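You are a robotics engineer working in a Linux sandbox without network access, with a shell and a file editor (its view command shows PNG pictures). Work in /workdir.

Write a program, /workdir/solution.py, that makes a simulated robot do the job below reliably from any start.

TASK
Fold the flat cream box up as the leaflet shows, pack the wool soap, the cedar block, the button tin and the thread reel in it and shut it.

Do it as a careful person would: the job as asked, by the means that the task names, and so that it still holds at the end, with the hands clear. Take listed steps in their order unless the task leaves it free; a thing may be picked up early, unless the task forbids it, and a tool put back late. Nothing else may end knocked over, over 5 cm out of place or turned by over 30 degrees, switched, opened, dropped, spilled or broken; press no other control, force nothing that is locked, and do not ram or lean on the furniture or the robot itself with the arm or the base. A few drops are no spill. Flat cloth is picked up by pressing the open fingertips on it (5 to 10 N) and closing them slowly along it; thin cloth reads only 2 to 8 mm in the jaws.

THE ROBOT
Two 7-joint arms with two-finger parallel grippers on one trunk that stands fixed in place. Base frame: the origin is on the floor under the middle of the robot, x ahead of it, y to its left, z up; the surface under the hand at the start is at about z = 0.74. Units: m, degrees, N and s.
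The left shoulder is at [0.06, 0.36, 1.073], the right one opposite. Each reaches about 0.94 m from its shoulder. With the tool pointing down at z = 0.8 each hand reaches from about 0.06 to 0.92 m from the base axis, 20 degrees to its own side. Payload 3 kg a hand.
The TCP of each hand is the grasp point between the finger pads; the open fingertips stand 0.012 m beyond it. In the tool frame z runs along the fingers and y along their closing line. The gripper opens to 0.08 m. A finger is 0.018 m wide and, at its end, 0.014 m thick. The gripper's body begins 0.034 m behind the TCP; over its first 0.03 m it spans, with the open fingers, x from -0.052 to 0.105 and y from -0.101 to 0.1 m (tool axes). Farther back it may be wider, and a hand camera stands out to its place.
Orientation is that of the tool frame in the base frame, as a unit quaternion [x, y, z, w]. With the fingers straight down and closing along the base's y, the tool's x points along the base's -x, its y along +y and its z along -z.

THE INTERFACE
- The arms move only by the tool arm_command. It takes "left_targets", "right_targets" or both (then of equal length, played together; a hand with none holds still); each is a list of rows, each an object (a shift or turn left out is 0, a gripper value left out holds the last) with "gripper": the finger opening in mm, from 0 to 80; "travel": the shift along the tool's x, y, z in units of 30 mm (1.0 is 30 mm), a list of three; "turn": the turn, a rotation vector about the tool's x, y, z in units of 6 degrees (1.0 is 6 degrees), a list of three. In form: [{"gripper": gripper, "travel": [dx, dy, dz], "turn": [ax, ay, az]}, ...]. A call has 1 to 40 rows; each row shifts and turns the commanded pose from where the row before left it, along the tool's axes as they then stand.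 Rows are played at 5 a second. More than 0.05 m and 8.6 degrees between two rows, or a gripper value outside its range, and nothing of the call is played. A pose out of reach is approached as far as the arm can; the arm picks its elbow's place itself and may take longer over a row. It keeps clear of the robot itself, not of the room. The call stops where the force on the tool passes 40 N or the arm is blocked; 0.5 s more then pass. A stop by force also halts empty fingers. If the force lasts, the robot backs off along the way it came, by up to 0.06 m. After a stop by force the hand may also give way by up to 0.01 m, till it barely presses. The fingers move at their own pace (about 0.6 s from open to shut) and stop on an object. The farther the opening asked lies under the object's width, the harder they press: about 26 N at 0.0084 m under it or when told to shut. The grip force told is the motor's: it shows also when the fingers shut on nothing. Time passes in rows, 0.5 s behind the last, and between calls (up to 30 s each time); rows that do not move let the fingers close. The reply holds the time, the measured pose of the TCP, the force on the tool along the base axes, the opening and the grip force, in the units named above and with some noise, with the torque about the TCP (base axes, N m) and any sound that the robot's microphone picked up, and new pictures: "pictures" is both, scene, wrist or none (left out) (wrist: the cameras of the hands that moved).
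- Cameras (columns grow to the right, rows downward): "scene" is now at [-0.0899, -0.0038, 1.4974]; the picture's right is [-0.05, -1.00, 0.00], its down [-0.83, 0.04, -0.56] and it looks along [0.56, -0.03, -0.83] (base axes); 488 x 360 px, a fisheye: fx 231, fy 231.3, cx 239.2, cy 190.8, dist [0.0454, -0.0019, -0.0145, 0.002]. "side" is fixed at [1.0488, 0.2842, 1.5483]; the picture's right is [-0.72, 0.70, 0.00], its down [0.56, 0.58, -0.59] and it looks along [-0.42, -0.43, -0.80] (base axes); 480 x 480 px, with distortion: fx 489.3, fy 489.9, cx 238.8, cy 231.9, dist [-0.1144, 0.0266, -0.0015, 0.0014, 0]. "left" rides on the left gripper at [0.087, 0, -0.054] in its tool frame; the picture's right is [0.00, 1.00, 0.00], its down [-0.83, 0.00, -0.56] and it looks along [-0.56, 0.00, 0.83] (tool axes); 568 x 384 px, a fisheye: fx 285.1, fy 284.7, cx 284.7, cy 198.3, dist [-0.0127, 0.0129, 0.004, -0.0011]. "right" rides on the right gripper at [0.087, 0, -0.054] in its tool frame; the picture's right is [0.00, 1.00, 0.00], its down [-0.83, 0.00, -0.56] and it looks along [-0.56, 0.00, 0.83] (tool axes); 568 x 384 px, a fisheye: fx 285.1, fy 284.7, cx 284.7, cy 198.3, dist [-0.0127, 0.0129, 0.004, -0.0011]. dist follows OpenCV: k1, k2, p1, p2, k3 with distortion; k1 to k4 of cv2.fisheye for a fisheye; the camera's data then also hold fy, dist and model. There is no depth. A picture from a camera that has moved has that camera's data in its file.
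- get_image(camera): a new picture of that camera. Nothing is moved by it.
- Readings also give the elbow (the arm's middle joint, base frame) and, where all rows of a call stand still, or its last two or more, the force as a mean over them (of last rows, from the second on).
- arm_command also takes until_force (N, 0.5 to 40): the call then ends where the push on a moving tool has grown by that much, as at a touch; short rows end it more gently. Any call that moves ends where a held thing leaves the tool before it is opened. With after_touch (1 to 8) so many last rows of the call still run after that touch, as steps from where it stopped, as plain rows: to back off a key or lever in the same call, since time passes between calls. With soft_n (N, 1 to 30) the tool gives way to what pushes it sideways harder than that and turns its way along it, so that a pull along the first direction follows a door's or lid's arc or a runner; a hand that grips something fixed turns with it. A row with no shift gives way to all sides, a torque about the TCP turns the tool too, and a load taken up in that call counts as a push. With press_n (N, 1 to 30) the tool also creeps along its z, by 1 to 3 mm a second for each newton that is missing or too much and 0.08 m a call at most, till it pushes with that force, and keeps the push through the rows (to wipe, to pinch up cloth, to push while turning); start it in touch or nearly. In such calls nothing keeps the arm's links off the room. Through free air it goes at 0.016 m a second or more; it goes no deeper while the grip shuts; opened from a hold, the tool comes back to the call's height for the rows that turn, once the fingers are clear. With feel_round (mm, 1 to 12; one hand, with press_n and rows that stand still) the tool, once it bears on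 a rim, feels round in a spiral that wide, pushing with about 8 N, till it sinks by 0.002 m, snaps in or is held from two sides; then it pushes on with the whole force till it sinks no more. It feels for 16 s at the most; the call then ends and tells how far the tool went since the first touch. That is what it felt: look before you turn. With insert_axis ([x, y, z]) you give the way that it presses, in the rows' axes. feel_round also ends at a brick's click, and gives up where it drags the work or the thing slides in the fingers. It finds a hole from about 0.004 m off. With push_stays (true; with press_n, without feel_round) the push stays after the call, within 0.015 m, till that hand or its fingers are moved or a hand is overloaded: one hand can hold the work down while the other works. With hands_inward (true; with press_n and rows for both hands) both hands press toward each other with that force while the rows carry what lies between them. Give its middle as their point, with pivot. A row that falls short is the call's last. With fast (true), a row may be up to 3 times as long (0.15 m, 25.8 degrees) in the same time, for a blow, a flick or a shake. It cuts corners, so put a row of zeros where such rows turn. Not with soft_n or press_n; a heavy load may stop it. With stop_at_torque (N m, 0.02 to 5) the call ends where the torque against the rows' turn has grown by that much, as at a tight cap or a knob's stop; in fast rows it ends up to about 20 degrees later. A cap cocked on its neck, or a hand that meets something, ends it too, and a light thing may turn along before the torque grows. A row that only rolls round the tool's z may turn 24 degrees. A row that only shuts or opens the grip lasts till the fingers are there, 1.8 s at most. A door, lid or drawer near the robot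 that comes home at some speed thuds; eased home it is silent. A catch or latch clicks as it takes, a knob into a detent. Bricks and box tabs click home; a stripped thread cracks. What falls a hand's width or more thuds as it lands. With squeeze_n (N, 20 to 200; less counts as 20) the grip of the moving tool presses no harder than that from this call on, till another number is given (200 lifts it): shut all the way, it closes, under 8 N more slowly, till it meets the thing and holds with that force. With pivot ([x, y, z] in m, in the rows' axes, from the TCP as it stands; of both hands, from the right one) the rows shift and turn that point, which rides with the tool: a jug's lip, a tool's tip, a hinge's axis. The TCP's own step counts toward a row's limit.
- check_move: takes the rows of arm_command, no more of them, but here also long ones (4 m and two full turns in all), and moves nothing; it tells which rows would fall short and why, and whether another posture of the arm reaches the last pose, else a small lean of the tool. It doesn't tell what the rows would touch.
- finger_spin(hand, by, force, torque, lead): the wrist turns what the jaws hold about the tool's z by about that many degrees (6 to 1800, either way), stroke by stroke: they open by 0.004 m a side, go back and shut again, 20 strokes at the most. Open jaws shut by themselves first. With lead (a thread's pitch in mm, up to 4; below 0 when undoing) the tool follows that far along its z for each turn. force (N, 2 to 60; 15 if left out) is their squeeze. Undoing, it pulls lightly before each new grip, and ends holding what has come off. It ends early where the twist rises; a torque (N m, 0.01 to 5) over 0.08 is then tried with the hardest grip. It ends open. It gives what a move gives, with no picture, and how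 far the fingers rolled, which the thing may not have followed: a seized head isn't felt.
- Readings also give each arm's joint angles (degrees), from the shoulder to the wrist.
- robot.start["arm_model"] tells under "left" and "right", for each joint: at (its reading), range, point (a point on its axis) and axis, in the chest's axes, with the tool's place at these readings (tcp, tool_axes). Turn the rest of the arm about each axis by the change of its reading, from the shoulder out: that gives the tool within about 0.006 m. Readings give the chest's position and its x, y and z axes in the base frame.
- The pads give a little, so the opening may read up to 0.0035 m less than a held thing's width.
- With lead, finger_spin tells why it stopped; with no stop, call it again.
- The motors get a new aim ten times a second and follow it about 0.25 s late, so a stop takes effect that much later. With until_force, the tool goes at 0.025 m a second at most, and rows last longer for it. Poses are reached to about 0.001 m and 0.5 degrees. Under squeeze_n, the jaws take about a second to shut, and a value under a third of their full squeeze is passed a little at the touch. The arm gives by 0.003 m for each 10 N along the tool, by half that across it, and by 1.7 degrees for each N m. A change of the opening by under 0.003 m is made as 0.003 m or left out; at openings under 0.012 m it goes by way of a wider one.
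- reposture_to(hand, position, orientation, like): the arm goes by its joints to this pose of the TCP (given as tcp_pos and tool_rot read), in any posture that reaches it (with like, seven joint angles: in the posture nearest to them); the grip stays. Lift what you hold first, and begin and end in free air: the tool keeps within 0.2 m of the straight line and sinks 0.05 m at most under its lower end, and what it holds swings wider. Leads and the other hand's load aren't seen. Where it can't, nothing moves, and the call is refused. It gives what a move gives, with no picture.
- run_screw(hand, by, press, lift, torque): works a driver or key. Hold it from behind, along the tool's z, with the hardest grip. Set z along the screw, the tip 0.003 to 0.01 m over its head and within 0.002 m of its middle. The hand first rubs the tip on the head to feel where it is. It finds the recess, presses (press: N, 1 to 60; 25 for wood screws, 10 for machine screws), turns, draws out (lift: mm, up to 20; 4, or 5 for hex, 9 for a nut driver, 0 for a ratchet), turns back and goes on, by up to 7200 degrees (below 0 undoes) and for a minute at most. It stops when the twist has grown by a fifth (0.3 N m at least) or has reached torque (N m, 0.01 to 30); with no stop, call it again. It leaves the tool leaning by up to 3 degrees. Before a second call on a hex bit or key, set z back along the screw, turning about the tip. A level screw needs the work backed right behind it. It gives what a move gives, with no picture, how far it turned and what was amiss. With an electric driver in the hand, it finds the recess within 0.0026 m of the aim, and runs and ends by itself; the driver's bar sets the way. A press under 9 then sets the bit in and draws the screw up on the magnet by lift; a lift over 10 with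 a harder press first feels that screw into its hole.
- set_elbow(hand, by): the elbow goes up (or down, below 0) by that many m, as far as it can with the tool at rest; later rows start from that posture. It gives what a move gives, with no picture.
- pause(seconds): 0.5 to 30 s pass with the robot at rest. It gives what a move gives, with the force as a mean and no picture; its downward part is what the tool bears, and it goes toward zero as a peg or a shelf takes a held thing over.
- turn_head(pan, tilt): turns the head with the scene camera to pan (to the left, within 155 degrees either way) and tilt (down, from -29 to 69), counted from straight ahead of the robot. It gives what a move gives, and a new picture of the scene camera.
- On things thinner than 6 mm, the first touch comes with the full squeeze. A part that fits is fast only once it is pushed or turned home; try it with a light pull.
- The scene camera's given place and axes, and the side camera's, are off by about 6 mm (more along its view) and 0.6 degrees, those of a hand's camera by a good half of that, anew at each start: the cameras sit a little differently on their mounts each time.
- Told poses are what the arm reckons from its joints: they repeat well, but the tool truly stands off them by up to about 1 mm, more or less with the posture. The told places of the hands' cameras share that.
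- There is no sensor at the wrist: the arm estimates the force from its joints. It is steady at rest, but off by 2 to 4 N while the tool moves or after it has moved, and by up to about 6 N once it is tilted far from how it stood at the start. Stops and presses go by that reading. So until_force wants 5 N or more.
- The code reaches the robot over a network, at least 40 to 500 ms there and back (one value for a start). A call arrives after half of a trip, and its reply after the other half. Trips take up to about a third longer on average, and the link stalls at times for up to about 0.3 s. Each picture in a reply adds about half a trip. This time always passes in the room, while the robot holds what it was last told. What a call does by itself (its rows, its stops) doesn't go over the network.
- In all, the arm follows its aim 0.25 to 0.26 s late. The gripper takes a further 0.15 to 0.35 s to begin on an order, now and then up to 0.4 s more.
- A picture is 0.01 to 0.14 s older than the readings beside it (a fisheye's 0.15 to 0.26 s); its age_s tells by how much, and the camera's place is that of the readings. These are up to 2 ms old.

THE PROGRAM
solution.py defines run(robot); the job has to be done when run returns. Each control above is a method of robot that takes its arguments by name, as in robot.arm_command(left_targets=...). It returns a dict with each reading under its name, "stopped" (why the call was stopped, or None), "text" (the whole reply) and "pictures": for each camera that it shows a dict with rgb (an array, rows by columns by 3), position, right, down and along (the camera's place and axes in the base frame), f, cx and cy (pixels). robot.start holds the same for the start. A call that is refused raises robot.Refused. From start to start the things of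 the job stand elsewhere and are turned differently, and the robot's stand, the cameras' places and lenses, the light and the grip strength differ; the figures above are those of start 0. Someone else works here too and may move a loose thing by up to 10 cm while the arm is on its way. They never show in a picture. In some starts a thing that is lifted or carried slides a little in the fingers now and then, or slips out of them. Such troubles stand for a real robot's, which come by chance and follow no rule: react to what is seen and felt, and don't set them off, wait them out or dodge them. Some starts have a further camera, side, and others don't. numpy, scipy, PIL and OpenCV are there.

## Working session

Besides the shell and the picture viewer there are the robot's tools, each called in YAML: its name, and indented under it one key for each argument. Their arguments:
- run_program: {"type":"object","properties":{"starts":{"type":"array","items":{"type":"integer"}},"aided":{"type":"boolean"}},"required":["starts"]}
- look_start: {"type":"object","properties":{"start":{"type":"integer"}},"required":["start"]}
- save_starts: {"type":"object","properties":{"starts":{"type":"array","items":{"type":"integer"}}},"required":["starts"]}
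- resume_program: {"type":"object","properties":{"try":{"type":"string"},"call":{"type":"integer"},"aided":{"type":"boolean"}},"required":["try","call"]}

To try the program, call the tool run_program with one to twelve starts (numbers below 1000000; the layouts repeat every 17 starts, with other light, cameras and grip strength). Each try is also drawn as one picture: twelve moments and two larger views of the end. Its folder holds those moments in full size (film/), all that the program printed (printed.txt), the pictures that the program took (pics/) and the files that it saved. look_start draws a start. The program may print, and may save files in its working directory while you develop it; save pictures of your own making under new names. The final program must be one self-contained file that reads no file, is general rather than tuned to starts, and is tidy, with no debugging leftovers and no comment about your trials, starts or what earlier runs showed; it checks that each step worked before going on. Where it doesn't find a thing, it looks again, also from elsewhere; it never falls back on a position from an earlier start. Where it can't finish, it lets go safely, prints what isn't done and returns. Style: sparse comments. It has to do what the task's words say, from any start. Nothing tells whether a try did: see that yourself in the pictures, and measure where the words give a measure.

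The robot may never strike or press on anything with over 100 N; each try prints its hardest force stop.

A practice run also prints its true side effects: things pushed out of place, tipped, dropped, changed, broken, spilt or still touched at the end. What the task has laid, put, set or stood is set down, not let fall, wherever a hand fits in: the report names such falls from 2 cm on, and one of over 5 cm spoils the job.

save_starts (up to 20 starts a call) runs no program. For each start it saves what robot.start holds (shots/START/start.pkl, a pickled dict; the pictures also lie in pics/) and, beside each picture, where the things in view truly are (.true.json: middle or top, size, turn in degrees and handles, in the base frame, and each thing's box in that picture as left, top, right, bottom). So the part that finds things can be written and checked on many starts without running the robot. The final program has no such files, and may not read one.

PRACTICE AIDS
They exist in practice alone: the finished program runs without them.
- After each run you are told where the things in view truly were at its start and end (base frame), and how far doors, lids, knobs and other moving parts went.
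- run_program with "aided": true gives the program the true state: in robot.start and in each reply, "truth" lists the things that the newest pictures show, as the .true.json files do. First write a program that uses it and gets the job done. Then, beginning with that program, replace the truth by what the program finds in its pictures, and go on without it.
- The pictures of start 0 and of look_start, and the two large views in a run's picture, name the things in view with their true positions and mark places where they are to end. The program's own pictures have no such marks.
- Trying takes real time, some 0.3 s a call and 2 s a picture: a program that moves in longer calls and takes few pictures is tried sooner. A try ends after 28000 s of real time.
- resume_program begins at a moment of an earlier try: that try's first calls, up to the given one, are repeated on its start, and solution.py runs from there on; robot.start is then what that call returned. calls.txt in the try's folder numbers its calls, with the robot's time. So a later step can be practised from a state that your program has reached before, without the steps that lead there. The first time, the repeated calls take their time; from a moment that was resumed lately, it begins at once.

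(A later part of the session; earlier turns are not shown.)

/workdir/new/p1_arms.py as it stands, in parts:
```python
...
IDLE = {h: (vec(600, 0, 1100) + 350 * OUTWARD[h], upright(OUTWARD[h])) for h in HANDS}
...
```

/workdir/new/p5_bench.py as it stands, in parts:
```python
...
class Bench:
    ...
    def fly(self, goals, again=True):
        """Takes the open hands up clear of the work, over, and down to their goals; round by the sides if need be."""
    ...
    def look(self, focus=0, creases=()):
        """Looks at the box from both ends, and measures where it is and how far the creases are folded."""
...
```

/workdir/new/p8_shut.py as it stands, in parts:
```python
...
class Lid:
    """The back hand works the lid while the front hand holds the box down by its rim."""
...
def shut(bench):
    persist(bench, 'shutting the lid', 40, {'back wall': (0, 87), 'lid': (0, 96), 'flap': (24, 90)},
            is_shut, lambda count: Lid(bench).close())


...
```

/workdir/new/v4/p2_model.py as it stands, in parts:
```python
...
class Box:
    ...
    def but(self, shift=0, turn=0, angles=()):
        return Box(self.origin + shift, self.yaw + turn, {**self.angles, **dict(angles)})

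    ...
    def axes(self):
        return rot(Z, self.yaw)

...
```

resume_program:
  try: "166_start139"
  call: 62

```text
start 139: the program ran to its end; ended at 230 s after 92 calls; force stops 0; side effects: none; picture: runs/168_start139/film.png
truly, at the start (base frame, m): flat cream box middle [0.524, -0.079, 0.741], turned 169.0 degrees; wool soap middle [0.826, -0.003, 0.749], turned -10.0 degrees; flat cream box inside top [0.524, -0.081, 0.743], turned 169.0 degrees; cedar block middle [0.705, -0.22, 0.749], turned 149.0 degrees; button tin middle [0.36, -0.013, 0.749], turned -80.0 degrees; thread reel middle [0.336, -0.148, 0.75], turned 123.0 degrees; flat cream box inner wall middle [0.55, 0.05, 0.741], turned to 0.0 degrees (shut 90.0, open 0.0); flat cream box left lid wing middle [0.58, -0.264, 0.741], turned to 0.0 degrees (shut 90.0, open 0.0); flat cream box wall top middle [0.545, 0.028, 0.741], turned to -0.0 degrees (shut 90.0, open 0.0); flat cream box right front ear middle [0.442, 0.026, 0.741], turned to -0.0 degrees (shut 90.0, open 0.0); flat cream box front wall middle [0.541, 0.005, 0.741], turned to -0.0 degrees (shut 90.0, open 0.0); flat cream box lid flap middle [0.476, -0.318, 0.741], turned to 0.0 degrees (shut 90.0, open 0.0); flat cream box lid middle [0.491, -0.243, 0.741], turned to -0.0 degrees (shut 90.0, open 0.0); flat cream box left back ear middle [0.606, -0.183, 0.741], turned to 0.0 degrees (shut 90.0, open 0.0); flat cream box back wall middle [0.507, -0.164, 0.741], turned to -0.0 degrees (shut 90.0, open 0.0); flat cream box left front ear middle [0.64, -0.013, 0.741], turned to -0.0 degrees (shut 90.0, open 0.0)
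truly, at the end (base frame, m): flat cream box middle [0.54, -0.074, 0.742], turned 171.0 degrees; wool soap middle [0.826, -0.003, 0.749], turned -10.0 degrees; flat cream box inside top [0.54, -0.075, 0.743], turned 171.0 degrees; cedar block middle [0.704, -0.251, 0.749], turned 178.0 degrees; button tin middle [0.36, -0.013, 0.749], turned -80.0 degrees; thread reel middle [0.336, -0.148, 0.75], turned 123.0 degrees; flat cream box lid middle [0.513, -0.239, 0.742], turned to 0.0 degrees (shut 90.0, open 0.0); flat cream box front wall middle [0.554, 0.011, 0.742], turned to 0.0 degrees (shut 90.0, open 0.0); flat cream box wall top middle [0.558, 0.034, 0.742], turned to -0.0 degrees (shut 90.0, open 0.0); flat cream box right lid wing middle [0.422, -0.226, 0.742], turned to 0.1 degrees (shut 90.0, open 0.0); flat cream box back wall middle [0.526, -0.159, 0.742], turned to -0.0 degrees (shut 90.0, open 0.0); flat cream box lid flap middle [0.501, -0.314, 0.742], turned to 0.1 degrees (shut 90.0, open 0.0); flat cream box right side middle [0.44, -0.057, 0.742], turned to 0.0 degrees (shut 90.0, open 0.0); flat cream box inner wall middle [0.562, 0.056, 0.742], turned to -0.0 degrees (shut 90.0, open 0.0); flat cream box right front ear middle [0.455, 0.029, 0.742], turned to 0.0 degrees (shut 90.0, open 0.0); flat cream box right back ear middle [0.427, -0.142, 0.742], turned to 0.0 degrees (shut 90.0, open 0.0)
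truly, parts that move: flat cream box inner wall turns from 90 (shut) to 0 (open) degrees: 0 at the start, 0 to 0 on the way, -0 at the end; flat cream box left lid wing turns from 90 (shut) to 0 (open) degrees: 0 at the start, 0 to 0.1 on the way, 0.1 at the end; flat cream box wall top turns from 90 (shut) to 0 (open) degrees: -0 at the start, -0 to -0 on the way, -0 at the end; flat cream box right front ear turns from 90 (shut) to 0 (open) degrees: -0 at the start, -0 to -0 on the way, 0 at the end; flat cream box front wall turns from 90 (shut) to 0 (open) degrees: -0 at the start, -0 to -0 on the way, 0 at the end; flat cream box lid flap turns from 90 (shut) to 0 (open) degrees: 0 at the start, 0 to 0.1 on the way, 0.1 at the end; flat cream box lid turns from 90 (shut) to 0 (open) degrees: -0 at the start, -0 to -0 on the way, 0 at the end; flat cream box left back ear turns from 90 (shut) to 0 (open) degrees: 0 at the start, 0 to 0 on the way, 0 at the end
```

```bash
cd /workdir/new && ./sm 1; awk '$2>400 && $2<620' ../runs/158_start169/calls.txt | sed 's/ s arm_command//; s/ s get_image/ IMG/' | tr '\n' ';' | cut -c1-1500;  ls ../runs/158_start169/pics | grep png | awk -F_ '$1>250 && $1<400' | tr '\n' ' '
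```

```text
13:02:09
=== 168_start139
  sl 154  | 
   
236 401.3;237 402.4;238 404.2;239 407.0;240 409.1;241 410.6;242 412.1;243 413.6;244 414.9;245 417.6;246 419.4;247 425.3;248 427.4;249 428.9;250 430.2;251 431.3;252 432.6;253 434.2;254 435.3;255 436.4;256 437.5;257 438.9;258 440.3;259 441.9;260 442.8;261 444.2;262 445.1;263 447.1;264 449.2;265 450.1;266 451.4;267 452.3;268 454.8;269 456.2;270 457.7;271 459.2;272 460.9;273 462.4;274 463.9;275 465.4 s reposture_to;276 465.6 IMG;277 465.9 IMG;278 469.4;279 470.7;280 470.9 IMG;281 471.2 IMG;282 473.2;283 474.5;284 475.6;285 478.3;286 480.6;287 482.6;288 483.9;289 486.6;290 488.0;291 489.2;292 490.1;293 492.5;294 493.7;295 494.6;296 496.5;297 497.8;298 498.9;299 500.0;300 500.2 IMG;301 500.5 IMG;302 502.8;303 504.0;304 505.1;305 507.9;306 510.2;307 511.7;308 513.0;309 515.7;310 517.2;311 518.5;312 519.4;313 521.7;314 522.8;315 525.7;316 527.0;317 527.9;318 530.0;319 531.8;320 532.9 s set_elbow;321 534.8;322 535.9;323 537.1 s reposture_to;324 537.3 IMG;325 537.6 IMG;326 539.8;327 541.0;328 542.1;329 544.8;330 547.2;331 549.7;332 550.8;333 551.9;334 554.7;335 557.0;336 562.0;337 572.6 s pause;338 574.8;339 575.7;340 577.6;341 579.2;342 581.0;343 582.1;344 582.3 IMG;345 582.6 IMG;346 584.8;347 585.9;348 587.0;349 589.7;350 592.0;351 594.8;352 596.1;353 598.8;354 600.1;355 601.2;356 602.1;357 604.4;358 605.7;359 608.4;360 613.3;
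251_left.png 252_right.png 273_left.png 274_right.png 318_left.png 319_right.png 322_left.png 323_right.png 344_left.png 345_right.png 369_left.png 370_right.png 390_left.png 391_right.png 
```

```bash
cd /workdir/new && cat > extra.py <<'EOF'
def shut1(bench):
    bench.box=bench.box.but(4*bench.box.axes[:,1])
    PICS[0]=['scene']
    l=Lid(bench); l.rim=Lid(type('B',(),dict(arms=bench.arms,box=bench.box.but(-4*bench.box.axes[:,1]),back=bench.back,front=bench.front))).rim
    bench.box=bench.box.but(-4*bench.box.axes[:,1])
    shut(bench); bench.fly(IDLE)
def shut2(bench):
    PICS[0]=['scene']
    bench.look(40,{'back wall': (0, 87), 'lid': (0, 96), 'flap': (24, 90)})
    shut(bench); bench.fly(IDLE)
STAGES=[shut1,shut2]
EOF
cp ../runs/158_start157/state_549.pkl ../runs/158_start157/state_588.pkl;  cp ../runs/158_start157/state_549.pkl ../runs/158_start157/state_625.pkl; ./bld 158_start157 588 shut2 shut2
```

```text
(no output)
```

resume_program:
  try: "158_start157"
  call: 588
  aided: true

```text
start 157: the program ran to its end; ended at 1312 s after 278 calls; force stops 4, the hardest at 44 N; side effects: none; picture: runs/169_start157/film.png
truly, at the start (base frame, m): flat cream box middle [0.627, 0.084, 0.741], turned -8.0 degrees; wool soap middle [0.792, -0.119, 0.749], turned 122.0 degrees; flat cream box inside top [0.628, 0.086, 0.743], turned -8.0 degrees; cedar block middle [0.829, 0.187, 0.749], turned -78.0 degrees; button tin middle [0.454, 0.202, 0.749], turned -39.0 degrees; thread reel middle [0.449, 0.06, 0.75], turned -165.0 degrees; flat cream box left lid wing middle [0.562, 0.265, 0.741], turned to 0.0 degrees (shut 90.0, open 0.0); flat cream box inner wall middle [0.608, -0.046, 0.741], turned to 0.0 degrees (shut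 90.0, open 0.0); flat cream box lid flap middle [0.663, 0.325, 0.741], turned to -0.0 degrees (shut 90.0, open 0.0); flat cream box wall top middle [0.611, -0.024, 0.741], turned to 0.0 degrees (shut 90.0, open 0.0); flat cream box left front ear middle [0.515, 0.012, 0.741], turned to 0.0 degrees (shut 90.0, open 0.0); flat cream box front wall middle [0.615, -0.001, 0.741], turned to -0.0 degrees (shut 90.0, open 0.0); flat cream box lid middle [0.652, 0.249, 0.741], turned to -0.0 degrees (shut 90.0, open 0.0); flat cream box left back ear middle [0.54, 0.183, 0.741], turned to 0.0 degrees (shut 90.0, open 0.0); flat cream box right front ear middle [0.714, -0.018, 0.741], turned to -0.0 degrees (shut 90.0, open 0.0); flat cream box back wall middle [0.64, 0.169, 0.741], turned to -0.0 degrees (shut 90.0, open 0.0)
truly, at the end (base frame, m): flat cream box middle [0.623, 0.019, 0.741], turned 0.0 degrees; wool soap middle [0.66, 0.013, 0.752], turned -180.0 degrees; flat cream box inside top [0.623, 0.021, 0.743], turned 0.0 degrees; cedar block middle [0.588, 0.009, 0.752], turned 0.0 degrees; button tin middle [0.593, 0.052, 0.752], turned -37.0 degrees; thread reel middle [0.655, 0.059, 0.753], turned -166.0 degrees; box leaflet middle [0.708, -0.378, 0.873], turned 167.0 degrees; flat cream box back wall middle [0.623, 0.087, 0.761], turned to 86.6 degrees (shut 90.0, open 0.0); flat cream box left back ear middle [0.564, 0.083, 0.761], turned to 89.3 degrees (shut 90.0, open 0.0); flat cream box right back ear middle [0.683, 0.082, 0.761], turned to 89.2 degrees (shut 90.0, open 0.0); flat cream box wall top middle [0.622, -0.045, 0.781], turned to 90.0 degrees (shut 90.0, open 0.0)
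truly, parts that move: flat cream box left lid wing turns from 90 (shut) to 0 (open) degrees: 0 at the start, 0 to 158 on the way, 88.1 at the end; flat cream box inner wall turns from 90 (shut) to 0 (open) degrees: 0 at the start, 0 to 106.9 on the way, 89 at the end; flat cream box lid flap turns from 90 (shut) to 0 (open) degrees: -0 at the start, -46.6 to 109.3 on the way, 86.8 at the end; flat cream box wall top turns from 90 (shut) to 0 (open) degrees: 0 at the start, 0 to 98.7 on the way, 90 at the end; flat cream box left front ear turns from 90 (shut) to 0 (open) degrees: 0 at the start, -33.5 to 160.6 on the way, 89.5 at the end; flat cream box front wall turns from 90 (shut) to 0 (open) degrees: -0 at the start, -0 to 90.9 on the way, 89.2 at the end; flat cream box lid turns from 90 (shut) to 0 (open) degrees: -0 at the start, -0 to 92.2 on the way, 92.1 at the end; flat cream box left back ear turns from 90 (shut) to 0 (open) degrees: 0 at the start, -33.4 to 158.2 on the way, 89.3 at the end
```

```bash
cd /workdir/new && ./tr "hold<|bring|tuck|press" 30 | cut -c1-190
```

```text
13:26:52
=== 169_start157
  shut2 866  | 593 back=49 lid=56 flap=25(-5); STOP 637 stopped in row 3 (left hand):  44 N ; 657 back=49 lid=57 flap=42(56) Rwing=98(94) Lwing=95(91); STOP 705 stopped in row 2 (left hand):
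   
609 989 hold<close R[-0.1 -60.6 46.7] lag[1.2 -0.8 6 ] F[0 1 16] | [0.7 -1.5] 0 inner=89 flap=-5 rim=90
611 990 bring_over<close L[-1.6 110.2 204.6] lag[-0.9 -0.2 -0.2] F[0 0 -1] r F[0 0 16] | [0.7 -1.5] 0 inner=89 flap=-5 rim=90
613 992 bring_over<close L[-1.7 78.6 234 ] lag[-0.7 -0.8 0.2] F[1 1 -1] r F[0 0 16] | [0.7 -1.5] 0 inner=89 Lbe=88 flap=-5 rim=90
615 993 bring_over<close L[-0.3 56.3 255.3] lag[0.1 0 -0.3] F[-1 1 -1] r F[1 0 15] | [0.7 -1.5] 0 inner=89 Lbe=88 flap=-5 rim=90
617 995 bring_over<close L[-1 83.9 195.6] lag[-1 0.2 0.4] F[1 0 -1] r F[0 0 16] | [0.7 -1.5] 0 inner=89 Lwing=93 flap=-5 rim=90
619 998 bring_over<close L[0.6 24.2 82.2] lag[0.6 -0.2 -0.1] F[0 0 0] r F[0 1 16] | [0.7 -1.5] 0 back=78 inner=89 Lwing=92 lid=64 flap=-3 rim=90 TIP[-41.8 137.2]
621 1000 bring_over<close L[0.4 53.2 59.5] lag[0.4 -0.1 -0.1] F[1 -1 -0] r F[0 1 16] | [0.7 -1.5] 0 back=79 inner=89 Lbe=91 lid=66 flap=-3 rim=90 TIP[-48.7 129.6]
623 1003 bring_over<close L[1 44.5 52.8] lag[0.9 0.4 0.1] F[0 2 -1] r F[0 0 16] | [0.7 -1.5] 0 back=86 inner=89 Lbe=91 lid=66 flap=-3 rim=90 TIP[-62.8 115.8]
625 1006 tuck_in<close R[0.4 -50.6 132.4] lag[0.4 -0.4 0.6] F[2 0 1] | [0.7 -4.5] 0 back=82 Lbe=91 Lwing=91 lid=69 flap=-3 Rwing=94 rim=90 TIP[-59.3 116.6]
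627 1010 tuck_in<close R[1.7 -54 82.5] lag[1.7 -4.1 0.8] F[0 -8 4] | [1.7 -0.5] 0 back=82 inner=89 Lbe=89 Lwing=91 lid=69 flap=82 Rwing=94 rim=90 TIP[-53.7 74.8]
629 1011 tuck_in<close L[1.9 45.9 52.9] lag[1.8 3.7 4.1] F[-3 7 10] R[1.5 -52.8 73.7] lag[1.5 -2.8 1 ] F[1 -5 2] | [1.7 -0.5] 0 back=83 inner=89 Lbe=89 lid=70 flap=100 rim=90 TIP[-46.5 67.6]
631 1012 tuck_in<close L[1.9 45.1 52.4] lag[1.8 2.9 9.2] F[-5 7 20] R[0.2 -55.1 64.4] lag[0.2 -2.6 0.9] F[1 -3 2] | [1.7 -0.5] -1 back=85 inner=89 Lbe=89 lid=68 flap=104 rim=90 TIP[-45.7 66.
633 1014 tuck_in<close L[2.1 44.7 52.2] lag[2.1 2.5 13.3] F[-7 6 28] R[0.3 -56 57.1] lag[0.3 -1.2 0.9] F[1 -3 3] | [1.7 -0.5] -1 back=86 inner=89 Lbe=89 lid=68 flap=100 rim=90 TIP[-48.3 66.9
635 1015 tuck_in<close L[2.7 44.2 51.9] lag[2.7 1.9 16.2] F[-8 6 34] R[0.3 -58.4 51.7] lag[0.2 -0.9 0.8] F[1 -2 2] | [1.7 -0.5] -1 back=86 inner=89 Lbe=89 lid=67 flap=90 rim=90 TIP[-53.8 68.
637 1017 tuck_in<close L[3.8 45.7 52.5] lag[0 0 0] F[-1 4 6] R[0.5 -59.5 46.8] lag[0 0 0] F[2 -3 0] | [2.7 -1.5] -1 back=83 inner=89 Lbe=89 lid=70 flap=68 rim=90 TIP[-60.1 77.2]
673 1074 hold<close R[0.5 -59.5 46.7] lag[1.8 0.2 5.9] F[1 0 13] | [0.3 -1.6] 0 inner=89 Lbe=88 flap=56 rim=90
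675 1076 bring_over<close L[-3.1 107.1 234 ] lag[0.2 -0.3 0.5] F[-1 1 -0] r F[1 1 13] | [0.3 -1.6] 0 inner=89 Lbe=88 flap=56 rim=90
677 1077 bring_over<close L[-1.5 74.7 247.9] lag[0.7 -0.1 0.4] F[0 1 0] r F[1 0 13] | [0.3 -1.6] 0 inner=89 Lbe=88 flap=56 rim=90
679 1078 bring_over<close L[-0.7 50.8 258.7] lag[-0.1 0.1 0.6] F[0 1 0] r F[2 1 13] | [0.3 -1.6] 0 inner=89 Lbe=88 flap=56 rim=90
681 1080 bring_over<close L[0 78.8 195.4] lag[-0.1 0.2 0.7] F[1 0 -0] r F[0 0 14] | [0.3 -1.6] 0 inner=89 Lwing=91 flap=56 rim=90
683 1083 bring_over<close L[0.4 23.2 81.2] lag[0.3 -0.3 0 ] F[1 1 2] r F[1 1 14] | [0.3 -1.6] 0 back=78 inner=89 Lwing=89 lid=64 flap=56 Rwing=94 rim=90 TIP[-50.8 106.2]
685 1086 bring_over<close L[0.6 53.6 60 ] lag[0.6 0.3 0.4] F[0 -1 0] r F[0 0 14] | [0.3 -1.6] 0 back=79 inner=89 Lbe=90 lid=66 flap=56 rim=90 TIP[-54.2 100.6]
687 1088 bring_over<close L[0.8 44.5 52.5] lag[0.8 0.5 -0.3] F[1 3 -1] r F[0 -1 14] | [0.3 -1.6] 0 back=86 inner=89 Lbe=90 lid=67 flap=56 rim=90 TIP[-65.2 84.4]
689 1092 tuck_in<close R[2 -50.1 132.9] lag[1.9 0.2 1.1] F[1 0 1] | [0.3 -5.6] -1 back=82 Lbe=90 Lwing=89 lid=69 flap=56 Rwing=92 rim=90 TIP[-61.6 87.6]
691 1095 tuck_in<close R[1.8 -51.4 83.8] lag[1.7 -1.5 2.1] F[1 -6 3] | [0.3 -2.6] 0 back=82 inner=89 Lbe=89 Lwing=89 lid=69 flap=96 Rwing=92 rim=90 TIP[-46.6 72 ]
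693 1096 tuck_in<close L[1.6 44.6 53.2] lag[1.6 2.5 4.3] F[-1 4 8] R[1.7 -53.6 73.4] lag[1.7 -0.5 0.7] F[1 -4 3] | [0.3 -2.6] 0 back=82 inner=89 Lbe=89 lid=70 flap=102 rim=90 TIP[-44.3 69.2]
695 1098 tuck_in<close L[1.6 44.6 52.3] lag[1.6 2.5 9 ] F[-4 5 20] R[1.7 -55.7 64.4] lag[1.8 -0.2 0.9] F[2 -3 2] | [1.3 -2.6] 0 back=83 inner=89 Lbe=89 lid=70 flap=104 rim=90 TIP[-44.2 67.3]
697 1099 tuck_in<close L[1.9 44.7 51.9] lag[1.9 2.5 12.9] F[-7 5 29] R[0.8 -56.5 57.3] lag[0.9 0.4 1.1] F[2 -3 2] | [1.3 -2.6] 0 back=83 inner=89 Lbe=89 lid=70 flap=100 rim=90 TIP[-46.6 67.5
699 1100 tuck_in<close L[2.2 44.9 51.5] lag[2.2 2.7 15.7] F[-8 5 32] R[0.6 -57.4 51.7] lag[0.7 0.3 0.8] F[1 -2 2] | [1.3 -2.6] 0 back=83 inner=89 Lbe=89 lid=70 flap=92 rim=90 TIP[-50.6 68.6]
701 1102 tuck_in<close L[2.6 44.9 51.2] lag[2.5 2.7 18.6] F[-7 4 38] R[0.4 -57.8 48.7] lag[0.4 0.4 1.1] F[1 -2 2] | [1.3 -2.6] 0 back=83 inner=89 Lbe=89 lid=71 flap=87 rim=90 TIP[-53 69.5]
```

```bash
cd /workdir/new && sed -E 's/ o[0-9.]+ l[0-9]+ e-[0-9]+ j[^|]*/ /; s/<close//; s/ g[0-9]+//g; s/ inner=89//; s/ rim=90//' ../runs/169*/trace.txt | grep -E "tuck_in|press|bring" | awk '$1>705' | grep -v "bring_over L\[[-0-9. ]* [12][0-9][0-9]" | cut -c1-200; grep -E "look|STOP" ../runs/169*/log.txt | cut -c1-150;  cat p0*.py p1*.py p2*.py probe.tpl > ../solution.py; sed -n 630,637p ../runs/169*/calls.txt
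```

```text
751 1170 bring_over L[0.4 23.2 81.3] lag[0.4 -0.6 -0.3] F[1 -1 0] r F[-1 -1 18] | [0.3 -1.8] 0 back=78 Lwing=89 lid=65 flap=58 Rwing=92 TIP[-50.2 104.6]
753 1173 bring_over L[0.4 52.5 59.6] lag[0.3 -0.8 0 ] F[1 -1 1] r F[-1 -2 18] | [0.3 -1.8] 0 back=79 Lbe=89 lid=66 flap=58 TIP[-54.2 98.1]
755 1175 bring_over L[0.1 44 52.8] lag[0 0 0] F[0 3 -2] r F[-1 -2 18] | [0.3 -1.8] 0 back=86 Lbe=89 lid=67 flap=58 TIP[-64.8 83.1]
757 1179 tuck_in R[0.6 -50.6 131.4] lag[0.6 -0.4 -0.4] F[1 0 2] | [0.3 -6.8] 0 back=82 Lbe=89 Lwing=88 lid=69 flap=58 Rwing=91 TIP[-60.3 87.8]
759 1182 tuck_in R[1.4 -52 82.6] lag[1.4 -2.1 0.9] F[0 -5 3] | [1.3 -3.8] 0 back=82 Lbe=89 Lwing=88 lid=69 flap=99 Rwing=91 TIP[-45.1 71.3]
761 1184 tuck_in L[0.8 44 52.8] lag[0.8 1.9 4 ] F[-3 5 8] R[0.7 -54.4 72.8] lag[0.7 -1.4 0.1] F[1 -4 2] | [1.3 -3.8] 0 back=82 Lbe=89 lid=69 flap=104 TIP[-43.8 68.8]
763 1185 tuck_in L[0.9 43.7 52 ] lag[0.9 1.6 8.7] F[-6 5 19] R[0.3 -56.8 63.1] lag[0.3 -1.3 -0.4] F[1 -3 2] | [1.3 -3.8] 0 back=82 Lbe=89 lid=70 flap=104 TIP[-43.9 67.3]
765 1186 tuck_in L[1.2 44 51.7] lag[1.2 1.8 12.7] F[-6 3 27] R[-0.1 -57.8 55.8] lag[-0.1 -0.9 -0.4] F[0 -2 2] | [1.3 -3.8] 0 back=83 Lbe=89 lid=70 flap=97 TIP[-47.9 68 ]
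767 1188 tuck_in L[1.7 44.2 51.3] lag[1.7 2 15.5] F[-8 4 34] R[-0.3 -58.1 51.3] lag[-0.3 -0.4 0.4] F[0 -3 2] | [1.3 -3.8] 0 back=83 Lbe=89 lid=70 flap=91 TIP[-50.8 68.7]
769 1189 tuck_in L[2.8 44.4 52.2] lag[0 0 0] F[-1 1 6] R[0 -59.3 46.6] lag[0 0 0] F[2 -3 -1] | [2.3 -3.8] 0 back=82 Lbe=89 lid=70 flap=78 TIP[-56.1 74.8]
815 1254 bring_over L[-0.5 22.2 80.3] lag[-0.5 -0.9 -0.2] F[1 1 1] r F[-1 -1 15] | [0.3 -1.3] 0 back=78 Lwing=88 lid=65 flap=60 Rwing=91 TIP[-51.2 102 ]
817 1256 bring_over L[-0.5 53.4 59.6] lag[-0.5 0 0 ] F[1 -1 -1] r F[-1 -2 16] | [0.3 -1.3] 0 back=79 Lbe=89 lid=66 flap=60 TIP[-53.7 97.7]
819 1258 bring_over L[-0.2 44.7 52.4] lag[-0.3 0.7 -0.4] F[1 2 -1] r F[-1 -2 16] | [0.3 -1.3] 0 back=86 Lbe=89 lid=66 flap=60 TIP[-63.9 83.5]
821 1262 tuck_in R[0.1 -50.8 131.8] lag[0.1 -0.5 0 ] F[1 -1 1] | [0.3 -5.3] 0 back=82 Lbe=89 Lwing=88 lid=69 flap=60 Rwing=91 TIP[-61.1 84.4]
823 1266 tuck_in R[0.5 -53 82.3] lag[0.5 -3.1 0.6] F[0 -6 4] | [0.3 -3.3] 0 back=82 Lbe=89 Lwing=88 lid=70 flap=97 Rwing=91 TIP[-46.9 70.7]
825 1267 tuck_in L[0.4 44.3 50.5] lag[0.3 2.3 1.6] F[-1 7 3] R[0.6 -53.9 73.2] lag[0.7 -2.2 0.5] F[0 -4 2] | [0.3 -3.3] 0 back=83 Lbe=89 lid=71 flap=106 TIP[-43.7 65.3]
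827 1268 tuck_in L[1.1 43.4 45.3] lag[1 1.4 1.9] F[1 5 8] R[0.7 -56.2 63.6] lag[0.8 -1.7 0.1] F[1 -5 2] | [0.3 -3.3] 0 back=84 Lbe=89 lid=74 flap=109 TIP[-44.2 55.4]
829 1270 tuck_in L[0.9 43.1 40.8] lag[0.8 1.1 1.7] F[-1 3 4] R[0.1 -59 55.7] lag[0.2 -2.1 -0.5] F[0 -5 2] | [0.3 -2.3] 0 back=84 Lbe=89 lid=78 flap=106 TIP[-47.1 46.4]
831 1271 tuck_in L[0.9 42.7 38.7] lag[0.8 0.7 2.8] F[0 2 4] R[0.5 -59.8 51.1] lag[0.6 -2.1 0.2] F[0 -6 2] | [0.3 -2.3] 0 back=85 Lbe=89 lid=80 flap=106 TIP[-47.5 41.9]
833 1272 tuck_in L[1.1 42.5 35.8] lag[1 0.5 3.1] F[0 3 5] R[0.4 -60.6 46.9] lag[0.5 -2.4 -0.7] F[0 -5 1] | [0.3 -2.3] 0 back=85 Lbe=89 lid=82 flap=106 TIP[-47.6 36 ]
835 1275 tuck_in R[0.2 -92.2 58 ] lag[0.2 0.2 0.2] F[0 -1 2] | [0.3 -3.3] 0 back=86 Lbe=89 lid=84 flap=90 TIP[-56.6 33.8]
837 1276 press L[0.5 40.8 26.1] lag[0.4 -1.2 0.9] F[1 0 3] | [0.3 -3.3] 0 back=86 Lbe=89 lid=92 flap=87 TIP[-55.9 14.3]
839 1277 press L[0.5 40.9 26 ] lag[0.4 -1.1 0.4] F[1 0 4] | [0.3 -3.3] 0 back=86 Lbe=89 lid=92 flap=87 TIP[-55.9 14.1]
842 1290 press L[0.6 47.8 35.4] lag[0.5 -0.2 -0.3] F[1 0 -1] | [0.3 -3.3] 0 back=87 Lbe=89 lid=92 flap=87 TIP[-55.9 13.5]
844 1293 press L[-0.2 47.6 115.3] lag[-0.3 -0.4 -0.4] F[0 0 -2] | [0.3 -3.3] 0 back=87 Lbe=89 lid=92 flap=87 TIP[-55.9 13.5]
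  look 593 ag=0.66 at [616.3  28.5 741.4] -0.2 err [-0.7  1.5] -0.2 rim=82(90) inner=97(89) back=49(48) lid=56(55) flap=25(-5)
   STOP 637 stopped in row 3 (left hand): the force on the tool passed its limit at 44 N (the readings are from after the 
  look 657 ag=0.62 at [618.5  28.5 741.4] -0.3 err [-0.5  1.5] -0.3 rim=82(90) inner=97(89) back=49(48) lid=54(55) flap=59(56) Rwing=98(94) Lwing=95(9
  look 657 ag=0.66 at [618.7  28.6 741.4] -0.3 err [-0.3  1.6] -0.3 rim=82(90) inner=97(89) back=49(48) lid=57(55) flap=42(56) Rwing=98(94) Lwing=95(9
  look 657 ag=0.52 at [618.7  37.6 741.4] -0.3 err [-0.3 10.6] -0.3 rim=82(90) inner=97(89) back=61(48) lid=49(55) flap=37(56) Rwing=98(94) Lwing=95(9
  look 657 ag=0.64 at [618.9  28.6 741.4] -0.4 err [-0.1  1.6] -0.4 rim=82(90) inner=97(89) back=50(48) lid=55(55) flap=51(56) Rwing=98(94) Lwing=95(9
  look 657 ag=0.60 at [618.7  18.2 741.4] -0.3 err [-0.3 -8.8] -0.3 rim=82(90) inner=97(89) back=35(48) lid=68(55) flap=43(56) Rwing=98(94) Lwing=95(9
  look 657 ag=0.48 at [618.8  37.6 741.4] -0.3 err [-0.2 10.6] -0.3 rim=82(90) inner=97(89) back=62(48) lid=46(55) flap=50(56) Rwing=98(94) Lwing=95(9
   STOP 705 stopped in row 2 (left hand): the force on the tool passed its limit at 44 N (the readings are from after the 
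  look 725 ag=0.66 at [620.7  24.8 741.4] -0.3 err [-0.3  1.8] -0.3 rim=82(90) inner=97(89) back=50(48) lid=57(55) flap=44(58) Rwing=98(92) Lwing=95(8
  look 725 ag=0.65 at [620.6  24.6 741.4] -0.2 err [-0.4  1.6] -0.2 rim=82(90) inner=97(89) back=50(48) lid=58(55) flap=43(58) Rwing=98(92) Lwing=95(8
  look 725 ag=0.51 at [620.8  34.1 741.4] -0.2 err [-0.2 11.1] -0.2 rim=82(90) inner=97(89) back=75(48) lid=30(55) flap=61(58) Rwing=98(92) Lwing=95(8
  look 725 ag=0.65 at [620.6  24.6 741.4] -0.2 err [-0.4  1.6] -0.2 rim=82(90) inner=97(89) back=50(48) lid=58(55) flap=42(58) Rwing=98(92) Lwing=95(8
  look 725 ag=0.51 at [620.6  34.1 741.4] -0.2 err [-0.4 11.1] -0.2 rim=82(90) inner=97(89) back=75(48) lid=30(55) flap=59(58) Rwing=98(92) Lwing=95(8
  look 725 ag=0.65 at [620.7  24.6 741.4] -0.3 err [-0.3  1.6] -0.3 rim=82(90) inner=97(89) back=50(48) lid=58(55) flap=42(58) Rwing=98(92) Lwing=95(8
   STOP 769 stopped in row 3 (left hand): the force on the tool passed its limit at 42 N (the readings are from after the 
  look 789 ag=0.64 at [622.7  22.3 741.4] -0.1 err [-0.3  1.3] -0.1 rim=82(90) inner=97(89) back=50(48) lid=57(55) flap=43(60) Rwing=98(91) Lwing=95(8
  look 789 ag=0.64 at [622.7  22.3 741.4] -0.1 err [-0.3  1.3] -0.1 rim=82(90) inner=97(89) back=50(48) lid=58(55) flap=42(60) Rwing=98(91) Lwing=95(8
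  look 789 ag=0.50 at [622.6  31.4 741.4] -0.2 err [-0.4 10.4] -0.2 rim=82(90) inner=97(89) back=75(48) lid=30(55) flap=62(60) Rwing=98(91) Lwing=95(8
  look 789 ag=0.64 at [622.7  22.3 741.4] -0.1 err [-0.3  1.3] -0.1 rim=82(90) inner=97(89) back=50(48) lid=58(55) flap=43(60) Rwing=98(91) Lwing=95(8
  look 789 ag=0.64 at [622.7  22.3 741.4] -0.1 err [-0.3  1.3] -0.1 rim=82(90) inner=97(89) back=50(48) lid=58(55) flap=43(60) Rwing=98(91) Lwing=95(8
  look 789 ag=0.51 at [622.6  31.3 741.4] -0.3 err [-0.4 10.3] -0.3 rim=82(90) inner=97(89) back=61(48) lid=51(55) flap=36(60) Rwing=98(91) Lwing=95(8
  look 860 ag=0.69 at [622.8  20.4 741.4] -0.2 err [-0.2  1.4] -0.2 rim=82(90) inner=97(89) back=87(87) lid=93(92) flap=58(87) Rwing=98(91) Lwing=95(8
630 1011.1 s get_image
631 1012.5 s arm_command
632 1012.5 s get_image
633 1013.8 s arm_command
634 1013.9 s get_image
635 1015.1 s arm_command
636 1015.1 s get_image
637 1016.6 s arm_command
```

resume_program:
  try: "169_start157"
  call: 633
  aided: true

```text
start 157: the program ran to its end; ended at 1015 s after 4 calls; force stops 0; side effects: care box back is still touched; care box lid is still touched; care box flap is still touched; picture: runs/170_start157/film.png
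truly, at the start (base frame, m): flat cream box middle [0.627, 0.084, 0.741], turned -8.0 degrees; wool soap middle [0.792, -0.119, 0.749], turned 122.0 degrees; flat cream box inside top [0.628, 0.086, 0.743], turned -8.0 degrees; cedar block middle [0.829, 0.187, 0.749], turned -78.0 degrees; button tin middle [0.454, 0.202, 0.749], turned -39.0 degrees; thread reel middle [0.449, 0.06, 0.75], turned -165.0 degrees; flat cream box left lid wing middle [0.562, 0.265, 0.741], turned to 0.0 degrees (shut 90.0, open 0.0); flat cream box inner wall middle [0.608, -0.046, 0.741], turned to 0.0 degrees (shut 90.0, open 0.0); flat cream box lid flap middle [0.663, 0.325, 0.741], turned to -0.0 degrees (shut 90.0, open 0.0); flat cream box wall top middle [0.611, -0.024, 0.741], turned to 0.0 degrees (shut 90.0, open 0.0); flat cream box left front ear middle [0.515, 0.012, 0.741], turned to 0.0 degrees (shut 90.0, open 0.0); flat cream box front wall middle [0.615, -0.001, 0.741], turned to -0.0 degrees (shut 90.0, open 0.0); flat cream box lid middle [0.652, 0.249, 0.741], turned to -0.0 degrees (shut 90.0, open 0.0); flat cream box left back ear middle [0.54, 0.183, 0.741], turned to 0.0 degrees (shut 90.0, open 0.0); flat cream box right front ear middle [0.714, -0.018, 0.741], turned to -0.0 degrees (shut 90.0, open 0.0); flat cream box back wall middle [0.64, 0.169, 0.741], turned to -0.0 degrees (shut 90.0, open 0.0)
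truly, at the end (base frame, m): flat cream box middle [0.618, 0.028, 0.741], turned -1.0 degrees; wool soap middle [0.656, 0.02, 0.752], turned -180.0 degrees; flat cream box inside top [0.618, 0.03, 0.743], turned -1.0 degrees; cedar block middle [0.584, 0.016, 0.752], turned -1.0 degrees; button tin middle [0.589, 0.058, 0.752], turned -37.0 degrees; thread reel middle [0.65, 0.065, 0.753], turned -166.0 degrees; flat cream box lid flap middle [0.618, -0.016, 0.821], turned to 99.8 degrees (shut 90.0, open 0.0); flat cream box wall top middle [0.618, -0.036, 0.781], turned to 89.9 degrees (shut 90.0, open 0.0); flat cream box lid middle [0.619, 0.043, 0.808], turned to 68.2 degrees (shut 90.0, open 0.0); flat cream box back wall middle [0.619, 0.096, 0.761], turned to 84.9 degrees (shut 90.0, open 0.0); flat cream box inner wall middle [0.618, -0.032, 0.761], turned to 89.0 degrees (shut 90.0, open 0.0); flat cream box front wall middle [0.618, -0.039, 0.761], turned to 89.2 degrees (shut 90.0, open 0.0); flat cream box left front ear middle [0.561, -0.035, 0.761], turned to 89.5 degrees (shut 90.0, open 0.0); flat cream box left back ear middle [0.56, 0.092, 0.761], turned to 89.2 degrees (shut 90.0, open 0.0); flat cream box right back ear middle [0.679, 0.091, 0.761], turned to 89.0 degrees (shut 90.0, open 0.0); flat cream box right lid wing middle [0.695, 0.033, 0.797], turned to 93.5 degrees (shut 90.0, open 0.0)
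truly, parts that move: flat cream box left lid wing turns from 90 (shut) to 0 (open) degrees: 0 at the start, 0 to 92.7 on the way, 90.9 at the end; flat cream box inner wall turns from 90 (shut) to 0 (open) degrees: 0 at the start, 0 to 89 on the way, 89 at the end; flat cream box lid flap turns from 90 (shut) to 0 (open) degrees: -0 at the start, -4.8 to 104.3 on the way, 99.8 at the end; flat cream box wall top turns from 90 (shut) to 0 (open) degrees: 0 at the start, 0 to 89.9 on the way, 89.9 at the end; flat cream box left front ear turns from 90 (shut) to 0 (open) degrees: 0 at the start, 0 to 89.5 on the way, 89.5 at the end; flat cream box front wall turns from 90 (shut) to 0 (open) degrees: -0 at the start, -0 to 89.2 on the way, 89.2 at the end; flat cream box lid turns from 90 (shut) to 0 (open) degrees: -0 at the start, -0 to 69.6 on the way, 68.2 at the end; flat cream box left back ear turns from 90 (shut) to 0 (open) degrees: 0 at the start, 0 to 104.2 on the way, 89.2 at the end
box [618.  28. 740.] -1.0
left tip [ 0.1 45.3 53.7] z [0.0, -0.48, -0.88] F [-6.5  5.7 27. ] g 0.0585 [-3.5, 39.0, 28.2, 115.4, 27.4, 22.4, -7.2] [0.3169, 0.3369, 1.2731]
right tip [ -0.7 -55.5  58.3] z [0.0, 0.44, -0.9] F [ 2.3 -2.7  2.3] g 0.0699 [10.6, 37.9, 18.8, 111.8, 32.1, 23.4, -93.7] [0.3068, -0.287, 1.2741]
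{'lid flap': 100.4, 'wall top': 89.9, 'lid': 67.4, 'back wall': 85.7, 'inner wall': 89.0, 'front wall': 89.2, 'left back ear': 89.2, 'right back ear': 89.1, 'right lid wing': 93.5, 'left lid wing': 90.9, 'left front ear': 89.5}
```

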